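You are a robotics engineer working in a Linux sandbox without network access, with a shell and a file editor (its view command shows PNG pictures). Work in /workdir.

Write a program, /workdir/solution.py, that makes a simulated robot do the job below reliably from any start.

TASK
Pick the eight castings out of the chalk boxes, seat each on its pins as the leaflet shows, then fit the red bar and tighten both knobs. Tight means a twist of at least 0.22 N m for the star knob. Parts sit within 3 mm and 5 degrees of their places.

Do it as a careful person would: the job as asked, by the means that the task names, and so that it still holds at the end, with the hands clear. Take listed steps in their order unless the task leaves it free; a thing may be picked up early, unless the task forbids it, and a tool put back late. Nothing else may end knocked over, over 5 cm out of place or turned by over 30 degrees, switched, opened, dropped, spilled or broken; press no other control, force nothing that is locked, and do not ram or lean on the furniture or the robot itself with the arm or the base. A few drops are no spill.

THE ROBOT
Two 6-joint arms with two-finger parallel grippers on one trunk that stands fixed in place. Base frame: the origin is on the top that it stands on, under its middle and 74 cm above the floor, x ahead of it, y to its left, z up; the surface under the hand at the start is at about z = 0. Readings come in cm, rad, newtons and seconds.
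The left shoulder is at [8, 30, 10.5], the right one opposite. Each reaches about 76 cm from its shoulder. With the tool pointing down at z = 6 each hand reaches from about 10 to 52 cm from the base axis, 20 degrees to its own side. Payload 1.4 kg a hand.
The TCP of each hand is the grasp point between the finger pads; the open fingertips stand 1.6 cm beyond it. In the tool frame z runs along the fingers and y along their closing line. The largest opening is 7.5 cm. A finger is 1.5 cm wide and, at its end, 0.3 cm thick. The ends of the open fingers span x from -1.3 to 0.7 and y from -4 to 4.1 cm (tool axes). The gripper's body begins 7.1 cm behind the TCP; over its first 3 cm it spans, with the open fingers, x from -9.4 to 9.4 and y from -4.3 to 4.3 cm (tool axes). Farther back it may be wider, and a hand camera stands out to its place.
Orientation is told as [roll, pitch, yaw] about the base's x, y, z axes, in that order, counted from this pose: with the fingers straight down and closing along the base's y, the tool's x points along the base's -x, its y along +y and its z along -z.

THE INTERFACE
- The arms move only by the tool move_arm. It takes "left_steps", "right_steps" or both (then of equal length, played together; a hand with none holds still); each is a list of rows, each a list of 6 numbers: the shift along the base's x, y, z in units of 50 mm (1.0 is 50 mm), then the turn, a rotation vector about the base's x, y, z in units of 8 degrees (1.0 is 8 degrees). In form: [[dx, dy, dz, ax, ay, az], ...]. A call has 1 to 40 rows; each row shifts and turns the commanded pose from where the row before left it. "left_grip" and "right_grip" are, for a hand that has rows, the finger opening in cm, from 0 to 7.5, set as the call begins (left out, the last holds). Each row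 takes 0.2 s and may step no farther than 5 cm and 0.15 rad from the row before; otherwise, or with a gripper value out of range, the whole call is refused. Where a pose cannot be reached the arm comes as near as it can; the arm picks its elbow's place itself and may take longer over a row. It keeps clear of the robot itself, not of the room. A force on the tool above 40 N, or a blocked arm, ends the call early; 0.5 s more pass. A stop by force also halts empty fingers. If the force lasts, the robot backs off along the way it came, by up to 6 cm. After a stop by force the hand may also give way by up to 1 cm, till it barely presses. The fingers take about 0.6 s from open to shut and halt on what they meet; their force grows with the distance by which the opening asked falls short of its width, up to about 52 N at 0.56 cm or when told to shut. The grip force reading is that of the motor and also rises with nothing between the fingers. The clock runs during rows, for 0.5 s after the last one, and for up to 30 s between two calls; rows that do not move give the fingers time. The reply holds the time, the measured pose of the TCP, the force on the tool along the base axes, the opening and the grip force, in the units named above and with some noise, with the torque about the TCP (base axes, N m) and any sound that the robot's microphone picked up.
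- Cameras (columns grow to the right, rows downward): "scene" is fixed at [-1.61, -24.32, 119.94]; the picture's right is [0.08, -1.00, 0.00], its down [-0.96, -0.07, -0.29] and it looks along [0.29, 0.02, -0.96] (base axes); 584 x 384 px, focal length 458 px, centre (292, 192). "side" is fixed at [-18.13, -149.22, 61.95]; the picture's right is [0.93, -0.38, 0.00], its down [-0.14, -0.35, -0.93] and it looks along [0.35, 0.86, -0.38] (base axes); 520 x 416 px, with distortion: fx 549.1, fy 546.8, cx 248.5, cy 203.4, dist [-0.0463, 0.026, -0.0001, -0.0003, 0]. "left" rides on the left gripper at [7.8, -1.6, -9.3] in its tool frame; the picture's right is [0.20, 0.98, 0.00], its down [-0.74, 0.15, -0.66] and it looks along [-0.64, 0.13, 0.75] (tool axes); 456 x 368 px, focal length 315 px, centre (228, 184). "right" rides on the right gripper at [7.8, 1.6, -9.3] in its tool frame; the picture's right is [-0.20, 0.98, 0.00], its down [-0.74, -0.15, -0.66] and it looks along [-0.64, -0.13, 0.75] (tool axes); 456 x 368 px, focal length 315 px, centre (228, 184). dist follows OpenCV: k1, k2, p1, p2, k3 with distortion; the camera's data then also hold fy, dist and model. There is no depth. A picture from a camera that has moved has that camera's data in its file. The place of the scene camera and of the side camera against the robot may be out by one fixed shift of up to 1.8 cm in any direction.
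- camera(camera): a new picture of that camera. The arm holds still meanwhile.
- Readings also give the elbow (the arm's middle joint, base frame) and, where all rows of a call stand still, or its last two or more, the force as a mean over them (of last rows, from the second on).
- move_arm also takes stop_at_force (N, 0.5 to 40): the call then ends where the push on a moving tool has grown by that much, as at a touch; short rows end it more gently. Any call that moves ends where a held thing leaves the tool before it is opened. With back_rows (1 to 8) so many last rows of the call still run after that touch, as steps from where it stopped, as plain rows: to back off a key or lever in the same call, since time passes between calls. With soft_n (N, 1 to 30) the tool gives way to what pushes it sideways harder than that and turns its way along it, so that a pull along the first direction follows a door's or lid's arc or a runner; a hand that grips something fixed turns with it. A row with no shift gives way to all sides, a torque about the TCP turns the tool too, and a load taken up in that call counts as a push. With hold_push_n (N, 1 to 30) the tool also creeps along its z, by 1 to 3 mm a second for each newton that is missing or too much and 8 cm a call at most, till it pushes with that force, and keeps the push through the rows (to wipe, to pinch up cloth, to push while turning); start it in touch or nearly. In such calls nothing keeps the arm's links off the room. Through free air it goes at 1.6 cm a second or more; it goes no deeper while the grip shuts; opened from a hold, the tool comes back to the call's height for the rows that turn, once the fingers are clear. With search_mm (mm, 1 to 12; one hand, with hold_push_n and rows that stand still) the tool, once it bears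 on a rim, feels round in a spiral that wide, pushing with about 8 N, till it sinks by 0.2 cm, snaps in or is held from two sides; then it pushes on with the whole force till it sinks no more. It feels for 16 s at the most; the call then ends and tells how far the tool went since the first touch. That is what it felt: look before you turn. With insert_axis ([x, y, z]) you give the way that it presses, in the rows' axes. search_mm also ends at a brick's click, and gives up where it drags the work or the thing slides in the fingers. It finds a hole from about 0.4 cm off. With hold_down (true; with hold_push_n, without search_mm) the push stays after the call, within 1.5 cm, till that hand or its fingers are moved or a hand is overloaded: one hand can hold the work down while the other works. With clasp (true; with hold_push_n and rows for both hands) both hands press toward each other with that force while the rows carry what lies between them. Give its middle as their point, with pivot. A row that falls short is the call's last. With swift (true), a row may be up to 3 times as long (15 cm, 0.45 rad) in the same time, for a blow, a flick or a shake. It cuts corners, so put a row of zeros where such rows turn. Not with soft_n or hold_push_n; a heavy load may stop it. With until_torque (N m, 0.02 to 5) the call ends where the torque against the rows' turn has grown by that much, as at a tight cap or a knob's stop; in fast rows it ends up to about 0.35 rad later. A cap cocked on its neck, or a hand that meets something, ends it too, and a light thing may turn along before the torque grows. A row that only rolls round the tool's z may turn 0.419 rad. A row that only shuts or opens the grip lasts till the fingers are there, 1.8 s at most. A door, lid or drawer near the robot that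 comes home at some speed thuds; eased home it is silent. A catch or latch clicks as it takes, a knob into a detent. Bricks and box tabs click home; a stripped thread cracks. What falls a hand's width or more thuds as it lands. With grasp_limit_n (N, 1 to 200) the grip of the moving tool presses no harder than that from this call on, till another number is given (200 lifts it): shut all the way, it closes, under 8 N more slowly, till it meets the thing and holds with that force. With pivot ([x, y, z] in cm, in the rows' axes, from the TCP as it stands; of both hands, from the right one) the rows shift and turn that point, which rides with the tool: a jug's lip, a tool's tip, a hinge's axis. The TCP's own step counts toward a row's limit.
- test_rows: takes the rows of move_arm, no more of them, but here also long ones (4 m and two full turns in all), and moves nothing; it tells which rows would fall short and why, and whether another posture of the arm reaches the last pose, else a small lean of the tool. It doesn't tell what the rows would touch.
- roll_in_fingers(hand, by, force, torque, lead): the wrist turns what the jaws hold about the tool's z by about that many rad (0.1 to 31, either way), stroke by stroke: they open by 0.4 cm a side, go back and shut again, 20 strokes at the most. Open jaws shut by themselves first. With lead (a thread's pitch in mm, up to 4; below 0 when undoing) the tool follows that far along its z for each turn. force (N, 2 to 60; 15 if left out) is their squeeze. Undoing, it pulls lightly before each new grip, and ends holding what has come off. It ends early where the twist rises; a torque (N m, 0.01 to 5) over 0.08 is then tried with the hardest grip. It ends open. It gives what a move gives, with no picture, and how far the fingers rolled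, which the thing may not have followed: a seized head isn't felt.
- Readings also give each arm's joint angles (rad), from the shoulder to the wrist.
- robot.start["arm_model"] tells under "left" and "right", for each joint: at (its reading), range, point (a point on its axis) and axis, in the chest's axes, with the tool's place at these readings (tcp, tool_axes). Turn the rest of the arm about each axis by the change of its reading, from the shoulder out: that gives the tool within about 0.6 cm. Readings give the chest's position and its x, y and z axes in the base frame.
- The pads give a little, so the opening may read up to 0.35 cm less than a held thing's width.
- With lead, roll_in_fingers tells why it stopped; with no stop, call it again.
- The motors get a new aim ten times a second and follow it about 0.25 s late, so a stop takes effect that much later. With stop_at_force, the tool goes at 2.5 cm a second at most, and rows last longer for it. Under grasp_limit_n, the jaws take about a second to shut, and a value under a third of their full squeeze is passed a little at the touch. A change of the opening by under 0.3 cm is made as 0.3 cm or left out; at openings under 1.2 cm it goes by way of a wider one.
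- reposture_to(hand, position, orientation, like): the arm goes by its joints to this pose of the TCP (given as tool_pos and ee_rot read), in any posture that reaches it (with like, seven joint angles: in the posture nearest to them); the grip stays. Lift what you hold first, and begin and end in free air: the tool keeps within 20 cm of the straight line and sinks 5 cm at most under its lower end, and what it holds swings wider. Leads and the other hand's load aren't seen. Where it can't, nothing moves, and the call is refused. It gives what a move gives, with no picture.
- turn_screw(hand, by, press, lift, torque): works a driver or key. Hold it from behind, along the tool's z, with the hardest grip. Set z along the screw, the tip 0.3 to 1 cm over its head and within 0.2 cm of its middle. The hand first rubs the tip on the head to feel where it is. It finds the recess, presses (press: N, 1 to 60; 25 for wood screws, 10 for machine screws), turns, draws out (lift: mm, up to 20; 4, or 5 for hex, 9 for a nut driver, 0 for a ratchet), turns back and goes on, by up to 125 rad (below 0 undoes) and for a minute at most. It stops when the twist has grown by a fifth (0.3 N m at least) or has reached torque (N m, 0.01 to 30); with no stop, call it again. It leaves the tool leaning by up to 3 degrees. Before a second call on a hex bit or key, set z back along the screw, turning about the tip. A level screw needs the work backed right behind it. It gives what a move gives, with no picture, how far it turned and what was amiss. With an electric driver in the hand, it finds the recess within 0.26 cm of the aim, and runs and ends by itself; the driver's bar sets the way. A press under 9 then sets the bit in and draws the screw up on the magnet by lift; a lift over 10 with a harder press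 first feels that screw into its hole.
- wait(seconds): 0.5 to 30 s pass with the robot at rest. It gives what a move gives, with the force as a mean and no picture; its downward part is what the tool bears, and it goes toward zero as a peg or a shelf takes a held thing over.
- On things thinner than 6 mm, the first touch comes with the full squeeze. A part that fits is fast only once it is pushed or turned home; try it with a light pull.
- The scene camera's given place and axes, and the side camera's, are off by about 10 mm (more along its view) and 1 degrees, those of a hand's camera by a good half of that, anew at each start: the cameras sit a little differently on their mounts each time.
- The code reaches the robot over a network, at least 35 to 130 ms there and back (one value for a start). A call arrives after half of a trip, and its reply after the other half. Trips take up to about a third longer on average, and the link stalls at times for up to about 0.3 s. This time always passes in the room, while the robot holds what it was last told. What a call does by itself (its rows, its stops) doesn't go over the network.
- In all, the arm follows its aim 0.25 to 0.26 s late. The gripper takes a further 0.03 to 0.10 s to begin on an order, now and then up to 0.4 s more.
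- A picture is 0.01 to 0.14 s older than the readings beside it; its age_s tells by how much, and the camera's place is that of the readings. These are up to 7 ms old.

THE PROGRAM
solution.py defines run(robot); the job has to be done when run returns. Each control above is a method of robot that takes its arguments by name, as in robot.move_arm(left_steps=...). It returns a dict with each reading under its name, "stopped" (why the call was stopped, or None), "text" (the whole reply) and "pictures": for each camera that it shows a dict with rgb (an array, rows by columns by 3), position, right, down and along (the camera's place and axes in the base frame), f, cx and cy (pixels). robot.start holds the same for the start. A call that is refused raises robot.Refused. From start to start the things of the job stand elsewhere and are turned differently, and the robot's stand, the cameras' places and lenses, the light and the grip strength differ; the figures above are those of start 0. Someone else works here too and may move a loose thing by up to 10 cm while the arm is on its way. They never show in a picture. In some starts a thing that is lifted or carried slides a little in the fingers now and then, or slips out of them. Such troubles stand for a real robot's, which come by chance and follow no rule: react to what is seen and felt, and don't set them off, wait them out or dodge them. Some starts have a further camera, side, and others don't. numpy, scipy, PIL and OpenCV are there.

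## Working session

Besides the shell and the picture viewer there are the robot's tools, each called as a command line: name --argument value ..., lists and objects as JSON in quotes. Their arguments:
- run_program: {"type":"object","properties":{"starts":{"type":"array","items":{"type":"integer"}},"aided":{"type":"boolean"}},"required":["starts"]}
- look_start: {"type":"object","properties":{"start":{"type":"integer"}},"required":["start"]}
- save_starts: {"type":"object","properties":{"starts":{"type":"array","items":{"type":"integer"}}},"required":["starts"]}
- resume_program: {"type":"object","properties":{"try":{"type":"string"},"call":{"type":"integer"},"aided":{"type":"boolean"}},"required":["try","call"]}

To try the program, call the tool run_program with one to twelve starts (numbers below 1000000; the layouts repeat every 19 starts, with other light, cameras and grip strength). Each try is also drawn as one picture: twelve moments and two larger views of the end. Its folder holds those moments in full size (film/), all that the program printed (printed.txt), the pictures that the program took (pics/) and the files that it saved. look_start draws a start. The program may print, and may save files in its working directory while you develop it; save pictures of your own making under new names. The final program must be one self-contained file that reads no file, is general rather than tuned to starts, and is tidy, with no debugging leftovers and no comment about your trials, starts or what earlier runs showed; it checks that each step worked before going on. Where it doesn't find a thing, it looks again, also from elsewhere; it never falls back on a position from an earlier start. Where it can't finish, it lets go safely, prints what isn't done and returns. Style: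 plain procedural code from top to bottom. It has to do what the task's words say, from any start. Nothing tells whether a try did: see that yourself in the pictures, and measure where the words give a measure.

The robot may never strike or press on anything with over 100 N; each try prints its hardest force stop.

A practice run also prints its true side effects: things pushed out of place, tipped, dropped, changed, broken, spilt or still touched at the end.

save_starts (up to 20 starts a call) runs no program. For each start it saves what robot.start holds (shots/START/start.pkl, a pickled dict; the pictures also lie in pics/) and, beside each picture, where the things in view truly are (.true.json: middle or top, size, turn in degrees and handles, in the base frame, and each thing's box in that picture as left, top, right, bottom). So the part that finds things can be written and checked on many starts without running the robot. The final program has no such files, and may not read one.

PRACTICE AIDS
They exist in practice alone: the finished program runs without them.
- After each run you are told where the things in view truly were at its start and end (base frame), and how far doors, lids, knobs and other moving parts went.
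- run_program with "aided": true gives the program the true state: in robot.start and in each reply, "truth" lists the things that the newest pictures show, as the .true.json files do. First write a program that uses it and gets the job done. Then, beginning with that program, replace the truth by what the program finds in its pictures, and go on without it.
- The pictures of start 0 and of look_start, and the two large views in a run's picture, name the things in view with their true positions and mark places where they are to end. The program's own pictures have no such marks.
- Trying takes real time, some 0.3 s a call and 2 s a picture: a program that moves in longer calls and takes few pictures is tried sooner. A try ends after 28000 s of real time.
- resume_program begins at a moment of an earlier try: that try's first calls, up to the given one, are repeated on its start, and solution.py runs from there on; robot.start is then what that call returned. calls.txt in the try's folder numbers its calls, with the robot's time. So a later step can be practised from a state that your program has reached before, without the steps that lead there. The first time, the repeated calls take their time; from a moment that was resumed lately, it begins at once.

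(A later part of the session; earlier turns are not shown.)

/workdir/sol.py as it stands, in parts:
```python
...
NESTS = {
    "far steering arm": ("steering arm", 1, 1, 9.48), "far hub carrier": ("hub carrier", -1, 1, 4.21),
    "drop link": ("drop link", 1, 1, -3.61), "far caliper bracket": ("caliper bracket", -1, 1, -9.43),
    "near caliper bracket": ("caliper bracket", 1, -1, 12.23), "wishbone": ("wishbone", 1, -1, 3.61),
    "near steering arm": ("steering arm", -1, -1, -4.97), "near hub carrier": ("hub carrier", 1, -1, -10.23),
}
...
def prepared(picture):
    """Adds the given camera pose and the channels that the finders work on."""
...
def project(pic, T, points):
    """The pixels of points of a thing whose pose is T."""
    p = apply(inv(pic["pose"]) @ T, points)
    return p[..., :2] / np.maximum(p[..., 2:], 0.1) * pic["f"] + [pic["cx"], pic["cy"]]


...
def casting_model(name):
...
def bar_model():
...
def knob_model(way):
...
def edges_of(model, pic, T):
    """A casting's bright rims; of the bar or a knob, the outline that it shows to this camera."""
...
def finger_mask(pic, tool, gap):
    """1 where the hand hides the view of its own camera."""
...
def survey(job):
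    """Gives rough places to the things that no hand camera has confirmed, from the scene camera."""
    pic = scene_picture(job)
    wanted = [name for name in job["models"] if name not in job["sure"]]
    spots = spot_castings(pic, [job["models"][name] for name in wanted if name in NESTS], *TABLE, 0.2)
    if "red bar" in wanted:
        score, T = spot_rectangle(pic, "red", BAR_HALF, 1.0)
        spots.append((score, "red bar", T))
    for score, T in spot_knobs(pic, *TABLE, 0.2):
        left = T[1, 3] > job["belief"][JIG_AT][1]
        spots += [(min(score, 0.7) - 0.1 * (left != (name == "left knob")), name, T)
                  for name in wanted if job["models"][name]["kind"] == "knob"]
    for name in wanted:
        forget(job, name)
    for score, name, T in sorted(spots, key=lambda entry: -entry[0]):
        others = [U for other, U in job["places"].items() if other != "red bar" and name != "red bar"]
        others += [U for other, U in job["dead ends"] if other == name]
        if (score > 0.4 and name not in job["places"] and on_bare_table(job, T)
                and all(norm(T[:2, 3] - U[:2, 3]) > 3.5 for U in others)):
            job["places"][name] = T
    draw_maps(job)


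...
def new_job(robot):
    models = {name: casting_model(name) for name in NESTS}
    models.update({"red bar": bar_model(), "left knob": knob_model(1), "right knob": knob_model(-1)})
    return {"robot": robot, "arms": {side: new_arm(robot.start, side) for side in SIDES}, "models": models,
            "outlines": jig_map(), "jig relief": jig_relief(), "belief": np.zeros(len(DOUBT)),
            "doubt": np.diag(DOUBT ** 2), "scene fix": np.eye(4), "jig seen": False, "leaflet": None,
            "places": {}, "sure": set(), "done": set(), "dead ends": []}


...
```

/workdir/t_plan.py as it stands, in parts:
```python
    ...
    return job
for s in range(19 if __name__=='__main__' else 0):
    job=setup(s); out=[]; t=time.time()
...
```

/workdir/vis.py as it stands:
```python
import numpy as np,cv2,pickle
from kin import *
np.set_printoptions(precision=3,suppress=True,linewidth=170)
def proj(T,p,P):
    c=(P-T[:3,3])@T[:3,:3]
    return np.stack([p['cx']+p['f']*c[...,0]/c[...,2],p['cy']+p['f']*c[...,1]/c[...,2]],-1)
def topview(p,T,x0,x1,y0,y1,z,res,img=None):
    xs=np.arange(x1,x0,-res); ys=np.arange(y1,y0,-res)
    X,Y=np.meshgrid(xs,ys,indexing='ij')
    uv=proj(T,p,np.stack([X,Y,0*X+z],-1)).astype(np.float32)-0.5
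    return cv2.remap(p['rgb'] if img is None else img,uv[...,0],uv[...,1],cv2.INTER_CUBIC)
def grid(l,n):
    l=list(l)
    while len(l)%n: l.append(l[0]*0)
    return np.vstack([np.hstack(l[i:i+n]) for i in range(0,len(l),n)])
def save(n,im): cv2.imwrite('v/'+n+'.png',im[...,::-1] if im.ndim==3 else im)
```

```bash
cd /workdir; grep -v "TEXT.*joints allow[^|]*$" runs/006_start10/printed.txt | cut -c1-260 | head -120; cat runs/006_start10/calls.txt | head -20
```

```text
   1    3.3 drive l 6 err [-0.23 -0.1  -0.13] dq [-0.22 -0.32  0.61 -0.03 -0.01 -0.05] F [2.8, 0.2, 2.2] gap 7.49
   2    8.5 drive l 20 err [-0.47  0.34 -0.09] dq [-0.11  0.78 -0.54 -0.62  0.49 -1.23] F [1.9, -1.6, -1.9] gap 7.49
   3   12.1 drive r 9 err [ 0.11  0.19 -0.  ] dq [ 0.45 -0.32  0.34 -0.09 -0.03  0.34] F [0.9, -3.2, 2.4] gap 7.49
   4   15.4 drive r 11 err [ 0.06  0.03 -0.42] dq [-0.26  0.62  0.31  0.13  0.47 -0.2 ] F [3.0, 1.9, -3.2] gap 7.49
   5   15.4 scene #1
   6   16.6 fingers 7.5 gap 7.49 force 0.0
   7   22.2 drive r 22 err [-0.19  0.02  0.1 ] dq [ 0.09 -0.39  0.14  0.24  0.   -0.29] F [2.8, -0.5, 1.2] gap 7.49
   8   22.2 look #2 <26.66 -26.02 14.00 yaw 10.5 tilt 0.1>
   9   25.6 drive r 11 err [ 0.28  0.28 -0.05] dq [ 0.21  0.97 -0.82 -0.03 -0.05 -0.03] F [-1.5, -2.4, -1.7] gap 7.49
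  10   25.6 look #3 <25.77 -11.86 13.82 yaw -59.1 tilt 0.1>
  11   30.1 drive r 10 err [-0.18 -0.25 -0.04] dq [-0.08 -0.4   0.6   0.01 -0.37  0.17] F [-4.0, -1.1, -2.1] gap 7.49
  12   30.1 look #4 <30.69 -18.27 13.82 yaw 10.8 tilt 0.4>
  13   33.8 drive r 12 err [ 0.03  0.03 -0.21] dq [-0.08 -0.02  0.46 -0.5   0.29  0.01] F [3.2, 0.6, 0.7] gap 7.49
  14   33.8 look #5 <35.53 -38.50 13.68 yaw 80.6 tilt 0.3>
  15   38.0 drive r 9 err [-0.22 -0.05  0.08] dq [-0.08 -0.67  0.31  0.12 -0.16  0.17] F [2.7, 0.2, 2.3] gap 7.49
  16   38.0 look #6 <22.67 -34.11 13.96 yaw 10.7 tilt 0.2>
  16   38.0 jig n 1695 0.96 [-0.26  2.01 -1.63] [-1.11 -0.23  0.16]
  16   38.0 jig n 1347 0.89 [ 0.58  0.1  -0.04] [-0.17  0.21 -0.05]
  16   38.0 jig n 1412 0.97 [ 0.05  0.17 -0.23] [-0.06 -0.06 -0.02]
  16   38.0 jig n 1366 0.88 [ 0.26  0.02 -0.04] [0.35 0.11 0.07]
  16   38.0 jig n 1412 0.93 [-0.32  0.21 -0.27] [-0.   -0.22 -0.09]
  16   38.0 calibrated True [ 32.37 -25.22  -0.     1.02] [-0.04 -0.39  0.9  -1.98 -0.3   1.38  0.19 -0.   -0.15 -0.48 -0.25] [-0.    0.    0.01 -0.89  0.2   0.08]
  17   51.3 drive r 19 err [-0.38  0.06 -0.01] dq [ 0.01  0.4  -0.36 -0.   -1.18  0.1 ] F [1.9, 2.8, -2.3] gap 7.49
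  18   52.1 fingers 7.5 gap 7.49 force 0.1
  20   62.7 drive l 30 err [-0.44 -0.27 -0.08] dq [-0.21  0.06  0.13 -0.28 -0.95  0.74] F [-0.8, 3.1, -0.4] gap 7.49
  21   62.7 look #7 <27.18 -15.20 9.22 yaw -64.2 tilt 30.2>
  22   65.9 drive l 10 err [0.3  0.04 0.07] dq [ 0.08  0.16 -0.5   0.15  0.59 -0.38] F [-3.8, 3.1, -1.5] gap 7.49
  23   65.9 look #8 <34.50 -7.28 9.38 yaw -119.8 tilt 29.6>
  24   69.6 drive l 8 err [-0.01  0.07 -0.34] dq [ 0.    0.4   0.03  0.14  0.07 -0.08] F [3.3, -4.1, 1.1] gap 7.49
  25   69.6 look #9 <32.29 -8.30 10.82 yaw -64.6 tilt 19.5>
  26   71.8 drive l 5 err [-0.1   0.08  0.21] dq [-0.07 -0.24 -0.09  0.3  -0.03 -0.06] F [-0.8, 5.6, -1.6] gap 7.49
  27   71.8 look #10 <24.63 -16.72 14.33 yaw -54.7 tilt 30.0>
  28   74.3 drive l 6 err [ 0.21 -0.16  0.19] dq [ 0.   -0.13  0.03 -0.56  0.52  0.01] F [-1.5, 5.9, -0.9] gap 7.49
  29   74.3 look #11 <23.78 -23.07 9.50 yaw -64.4 tilt 30.7>
  29   74.3 jig n 1440 0.84 [-0.69 -2.49 -1.97] [-0.25 -0.74  1.2 ]
  29   74.3 jig n 871 0.73 [-0.55  0.06 -0.04] [-0.01  0.04 -0.04]
  29   74.3 jig n 1352 0.84 [ 0.22 -0.12 -0.24] [-0.2   0.08 -0.  ]
  29   74.3 jig n 1365 0.82 [-0.02 -0.08  0.14] [ 0.1  -0.02  0.11]
  29   74.3 jig n 1242 0.84 [-0.23  0.12 -0.22] [-0.14 -0.21  0.2 ]
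  29   74.3 calibrated True [ 32.35 -25.16  -0.     1.02] [ 0.93  0.68  0.15  0.7  -0.97  1.86  0.34 -0.02  0.09  0.11 -0.25] [-0.    0.    0.    0.14 -0.18 -1.08]
  31   90.3 drive l 32 err [ 0.01 -0.01  0.03] dq [ 0.   -0.26  0.21 -0.21 -0.04 -0.17] F [-1.4, 2.8, 2.2] gap 7.49
  32   90.3 scene #12
  32   90.3 survey {'red bar': '<50.00 -36.00 0.00 yaw -90.0 tilt 0.0>', 'far hub carrier': '<28.94 10.99 0.00 yaw -20.0 tilt 0.0>', 'drop link': '<16.64 2.24 0.00 yaw -96.6 tilt 0.0>', 'near hub carrier': '<17.07 -67.96 0.00 yaw -170.0 tilt 0.0>', 'near calip
  32   90.3 CHECKPOINT load_casting far steering arm
  32   90.3 find  far steering arm
  32   90.3   plan far steering arm <47.66 -68.72 0.00 yaw 108.0 tilt 0.0> {side=right grip=16 spot=<13.00 -45.00 0.00 yaw 165.0 tilt 0.0> turn=0.00} lean 24 cost 1.0
  33   99.5   drive r 17 err [0.56 0.27 0.46] dq [ 0.57 -0.61  0.22 -0.67  0.18 -0.21] F [-5.5, 4.5, -2.3] gap 7.49
  34   99.5   look #13 <43.94 -64.40 9.02 yaw -43.6 tilt 21.0>
  34   99.5   recognise   far steering arm [ 47.66 -68.72   1.5 ]
  34   99.5     match far steering arm 0.98 seen 1.00 d [-0.07  0.63 -0.04] [0.3  0.04 0.34]
  34   99.5     match near steering arm 0.64 seen 1.00 d [0.35 0.39 0.94] [ 0.17 -0.16  0.3 ]
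  34   99.5     match far steering arm 0.65 seen 1.00 d [ 0.04 -0.7  -1.81] [-0.28 -0.15  0.31]
  34   99.5     match near steering arm 0.66 seen 0.99 d [ 0.12 -0.71  0.47] [-0.3  -0.08  0.31]
  34   99.5     match wishbone 0.59 seen 0.83 d [ 0.04 -0.01  0.18] [ 0.04 -0.25  0.18]
  34   99.5     match near steering arm 0.65 seen 1.00 d [-0.04  0.79  0.74] [0.37 0.09 0.26]
  34   99.5   => True
  34   99.5 => True
  34   99.5 plan far steering arm <47.31 -68.40 0.02 yaw 108.0 tilt 0.0> {side=right grip=16 spot=<13.00 -45.00 0.00 yaw 165.0 tilt 0.0> turn=0.00} lean 24 cost 1.0
  34   99.5 pick  right far steering arm 16
  35  104.6   drive r 4 err [-0.18  0.24 -1.01] dq [ 0.15  0.83  0.49  0.08 -0.21  0.25] F [5.3, -5.0, 0.3] gap 7.49
  36  104.6   look #14 <44.72 -65.24 4.98 yaw -43.6 tilt 22.6>
  36  104.6   match far steering arm 0.96 seen 1.00 d [ 0.13  0.62 -0.02] [ 0.08 -0.01  0.14]
  37  106.3   drive r 2 err [ 0.22 -0.24  0.9 ] dq [ 0.07 -0.33 -1.2   0.44 -0.34  0.07] F [-3.7, 3.3, 0.0] gap 7.49
  38  107.7   drive r 1 err [-0.11 -0.14  0.23] dq [-0.24 -0.42  0.32 -0.22  0.05 -0.35] F [-1.3, 0.1, 2.0] gap 7.49
  39  109.0   drive r 1 err [ 0.02  0.14 -0.1 ] dq [ 0.09  0.44 -0.68  0.73  0.1  -0.09] F [-2.2, 1.8, 0.4] gap 7.49
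  40  109.0   look #15 <45.47 -65.79 3.93 yaw -44.0 tilt 23.5>
  40  109.0   match far steering arm 0.96 seen 1.00 d [0.22 0.25 0.18] [ 0.08 -0.07 -0.2 ]
  41  110.1   fingers 3.7 gap 3.71 force 0.0
  42  111.8   drive r 3 err [-0.06  0.04  0.13] dq [-0.04 -0.4   0.47 -0.15  0.1  -0.04] F [-1.0, 0.8, 1.7] gap 3.71
  43  112.8   fingers 0.0 gap 1.48 force 54.1
  44  115.0   drive r 5 err [-0.    0.09 -0.94] dq [ 0.05  0.97  0.2  -0.23  0.06 -0.02] F [6.0, -6.0, 0.1] gap 1.48
  44  115.0 => <-1.03 -0.51 2.85 yaw -152.1 tilt 24.1>
  44  115.0 set_down  right far steering arm <-1.03 -0.51 2.85 yaw -152.1 tilt 24.1> <13.00 -45.00 0.00 yaw 165.0 tilt 0.0>
  45  121.8   drive r 28 err [-0.05 -0.27  0.44] dq [-0.09 -1.54 -0.19 -0.11 -0.13  0.02] F [0.9, -2.0, 0.1] gap 1.48
  46  121.8   look #16 <9.24 -45.58 6.13 yaw 13.2 tilt 23.7>
  46  121.8   match far steering arm 0.92 seen 0.60 d [0.63 0.3  0.39] [ 0.02 -0.01 -0.03]
  47  124.0   drive r 5 err [-0.26  0.05  1.06] dq [-0.61 -0.74 -2.1   3.09 -0.27 -0.38] F [-5.3, 0.5, 16.8] gap 1.48
  48  126.2   drive r 5 err [-0.57  0.23  1.49] dq [-0.9  -0.66 -3.2   5.22 -0.97  0.07] F [-8.8, 0.3, 28.6] gap 1.52
  49  127.4   STOPPED stopped in row 1 (right hand): the force on the tool passed its limit at 40 N (the readings are from after the stop); the commanded pose is now the measured one
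  49  127.4   TEXT right joints allow a turn about the tool's z of: [1.222, -0.349] | stops so far: 1, the hardest at 40 N | stopped in row 1 (right hand): the force on the tool passed its limit at 40 N (the readings are from after the stop); the commanded pos
  49  127.4   fingers 3.5 gap 2.81 force 0.5
  50  129.9   TEXT right joints allow a turn about the tool's z of: [4.189, -0.175] | stops so far: 1, the hardest at 40 N
  50  129.9   drive r 7 err [-0.65  0.1   1.26] dq [-0.7   0.51 -3.21  3.89 -1.57  0.73] F [1.2, 2.1, -2.5] gap 2.77
  50  129.9 find  far steering arm
  50  129.9   plan far steering arm <12.39 -44.75 0.00 yaw 164.2 tilt 0.0> {side=right grip=4 spot=None turn=0.00} lean 8 cost 0.2
  51  131.3   TEXT right joints allow a turn about the tool's z of: [4.189, -0.175] | stops so far: 1, the hardest at 40 N
  51  131.3   fingers 7.5 gap 7.45 force 0.0
  52  139.9   TEXT right joints allow a turn about the tool's z of: [0.349, -4.014] | stops so far: 1, the hardest at 40 N
  53  140.9   TEXT right joints allow a turn about the tool's z of: [0.349, -4.014] | stops so far: 1, the hardest at 40 N
  53  140.9   drive r 22 err [-0.42 -0.21  1.84] dq [-3.66 -0.85 -3.37  3.42  1.92  3.9 ] F [0.3, -1.7, 1.4] gap 7.45
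  54  140.9   look #17 <13.29 -44.60 9.38 yaw -167.6 tilt 2.2>
  54  140.9   recognise   far steering arm [ 12.39 -44.75   1.5 ]
  54  140.9     match far caliper bracket 1.00 seen 0.71 d [-0.2  -0.4  -0.13] [-0.12  0.03  0.21]
  54  140.9     match near caliper bracket 0.70 seen 0.96 d [ 0.24 -0.15 -0.22] [-0.09 -0.08  0.25]
  54  140.9     match near steering arm 0.55 seen 0.70 d [-0.03  0.03 -0.09] [0.   0.04 0.09]
  54  140.9     match drop link 1.00 seen 0.50 d [-0.03  0.15  0.2 ] [0.08 0.08 0.11]
  54  140.9     match near steering arm 0.89 seen 0.38 d [0.   0.09 0.8 ] [0.06 0.1  0.08]
  54  140.9     match far steering arm 0.88 seen 0.38 d [-0.01  0.1   0.78] [0.02 0.11 0.09]
  54  140.9     match near steering arm 0.59 seen 0.67 d [ 0.05  0.03 -1.61] [-0.   -0.07  0.09]
  54  140.9     match wishbone 0.51 seen 0.41 d [ 0.13 -0.05 -0.34] [ 0.01 -0.07  0.2 ]
  54  140.9     match far caliper bracket 0.88 seen 0.38 d [ 0.01  0.1  -0.31] [0.06 0.03 0.09]
  54  140.9     match near hub carrier 0.62 seen 0.70 d [-0.1   0.27 -0.99] [ 0.02 -0.05 -0.08]
  54  140.9   => False
  55  146.3   TEXT right joints allow a turn about the tool's z of: [2.094, -2.094] | stops so far: 1, the hardest at 40 N
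  55  146.3   drive r 14 err [-0.61 -0.43  0.92] dq [-0.3   4.7  -7.28  5.3  -0.28  0.02] F [1.9, 2.0, -2.5] gap 7.45
  56  146.3   scene #18
  56  146.3   survey {'red bar': '<50.00 -36.00 0.00 yaw -90.0 tilt 0.0>', 'far hub carrier': '<28.94 10.99 0.00 yaw -20.0 tilt 0.0>', 'drop link': '<16.64 2.24 0.00 yaw -96.6 tilt 0.0>', 'near hub carrier': '<17.07 -67.96 0.00 yaw -170.0 tilt 0.0>', 'near cal
  56  146.3   plan far steering arm <37.67 22.18 0.00 yaw 37.4 tilt 0.0> {side=left grip=14 spot=<13.00 9.00 0.00 yaw 15.0 tilt 0.0> turn=0.00} lean 8 cost 0.2
  57  159.1   TEXT left joints allow a turn about the tool's z of: [0.524, -3.665] | stops so far: 1, the hardest at 40 N
  58  161.7   TEXT left joints allow a turn about the tool's z of: [0.175, -4.014] | stops so far: 1, the hardest at 40 N
  58  161.7   drive l 25 err [-0.44  0.48 -0.48] dq [ 1.06 -1.47  2.75 -1.81 -0.93 -0.76] F [0.4, -0.3, 1.6] gap 7.49
  59  161.7   look #19 <38.08 24.02 7.10 yaw -114.4 tilt 1.2>
  59  161.7   recognise   far steering arm [37.67 22.18  1.5 ]
  59  161.7     match near steering arm 1.00 seen 0.79 d [-0.06  0.24 -1.15] [ 0.21  0.04 -0.26]
  59  161.7     match far hub carrier 0.62 seen 0.67 d [ 0.1   0.12 -2.06] [-0.01 -0.29 -0.21]
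  59  161.7     match near hub carrier 0.63 seen 0.67 d [-0.01  0.01 -0.14] [-0.18  0.23 -0.15]
  59  161.7     match drop link 0.78 seen 0.64 d [ 0.1  -0.15  0.36] [ 0.03 -0.08 -0.22]
  59  161.7     match far steering arm 0.60 seen 0.77 d [ 0.04  0.1  -0.13] [-0.06 -0.12  0.  ]
  59  161.7     match near steering arm 0.58 seen 0.67 d [-0.08 -0.03 -4.23] [-0.13 -0.04 -0.16]
  59  161.7   => False
1 3.3 s move_arm
2 8.5 s move_arm
3 12.1 s move_arm
4 15.4 s move_arm
5 15.5 s camera
6 16.6 s move_arm
7 22.2 s move_arm
8 22.2 s camera
9 25.6 s move_arm
10 25.7 s camera
11 30.1 s move_arm
12 30.2 s camera
13 33.8 s move_arm
14 33.8 s camera
15 38.0 s move_arm
16 38.1 s camera
17 51.3 s move_arm
18 52.1 s move_arm
19 60.7 s move_arm
20 62.7 s move_arm
```

```bash
cd /workdir && cat > dv.py <<'E'
from sol import *
import pickle,glob,sys
from vis import save,grid
np.set_printoptions(precision=2,suppress=True,linewidth=200)
M={n:casting_model(n) for n in NESTS}; M['bar']=M['red bar']=bar_model(); M['knob']=M['left knob']=knob_model(1); M['right knob']=knob_model(-1)
def rundir(r): return glob.glob('/workdir/runs/%03d_*'%int(r))[0]
def load(r,n):
    d=pickle.load(open(rundir(r)+'/d/%03d.pkl'%n,'rb')); p=prepared(d); p.update(d)
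    if 'tool' in d: p['hidden']=finger_mask(p,p['tool'],p['gap'])
    return p
def fits(r):
    out=[]
    try:
        with open(rundir(r)+'/d/fits.pkl','rb') as f:
            while True: out.append(pickle.load(f))
    except (EOFError,FileNotFoundError): return out
def draw(p,z=2,fl=()):
    im=cv2.resize(p['rgb'],None,fx=z,fy=z,interpolation=cv2.INTER_CUBIC)
    cv2.drawContours(im,cv2.findContours((cv2.resize(p['hidden'],None,fx=z,fy=z)>.5).astype(np.uint8),cv2.RETR_LIST,cv2.CHAIN_APPROX_NONE)[0],-1,(80,80,255),1)
    for m,T,c in fl:
        for u in project(p,T,edges_of(m,p,T)[:,0]): cv2.circle(im,(int(u[0]*z*4),int(u[1]*z*4)),3,c,-1,cv2.LINE_AA,2)
    cv2.putText(im,str(p.get('n','')),(5,20),0,.7,(255,255,0),2); return im
if __name__=='__main__':
    r=sys.argv[1]; F=fits(r); ims=[]; ns=[int(a) for a in sys.argv[2:]]; z=2 if len(ns)<=4 else 1.35
    for n in ns:
        p=load(r,n); f=[x for x in F if x[0]==n]; f=sorted(f,key=lambda x:-x[4])[:1] if len(f)>3 else f[-1:]
        ims.append(draw(p,z,[(M[x[1]],p['pose']@x[3],(0,255,0)) for x in f]))
    H=max(i.shape[0] for i in ims);W=max(i.shape[1] for i in ims)
    save('a',grid([np.pad(i,((0,H-i.shape[0]),(0,W-i.shape[1]),(0,0))) for i in ims],min(len(ims),2 if len(ns)<=4 else 3)))
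E
python dv.py 6 12 14 16 17; grep -m1 survey runs/006_start10/printed.txt
```

```text
  32   90.3 survey {'red bar': '<50.00 -36.00 0.00 yaw -90.0 tilt 0.0>', 'far hub carrier': '<28.94 10.99 0.00 yaw -20.0 tilt 0.0>', 'drop link': '<16.64 2.24 0.00 yaw -96.6 tilt 0.0>', 'near hub carrier': '<17.07 -67.96 0.00 yaw -170.0 tilt 0.0>', 'near caliper bracket': '<27.37 -1.53 0.00 yaw -124.0 tilt 0.0>', 'near steering arm': '<39.25 25.71 0.00 yaw -86.6 tilt 0.0>', 'wishbone': '<31.83 -56.97 0.00 yaw -26.0 tilt 0.0>', 'far steering arm': '<47.66 -68.72 0.00 yaw 108.0 tilt 0.0>', 'right knob': '<59.20 -95.00 0.00 yaw 0.0 tilt 0.0>', 'left knob': '<50.20 -3.20 0.00 yaw 0.0 tilt 0.0>', 'far caliper bracket': '<31.30 -0.89 0.00 yaw -35.4 tilt 0.0>'} leaflet [[ 56.1  -47.16] [ 55.85  -4.66]]
```

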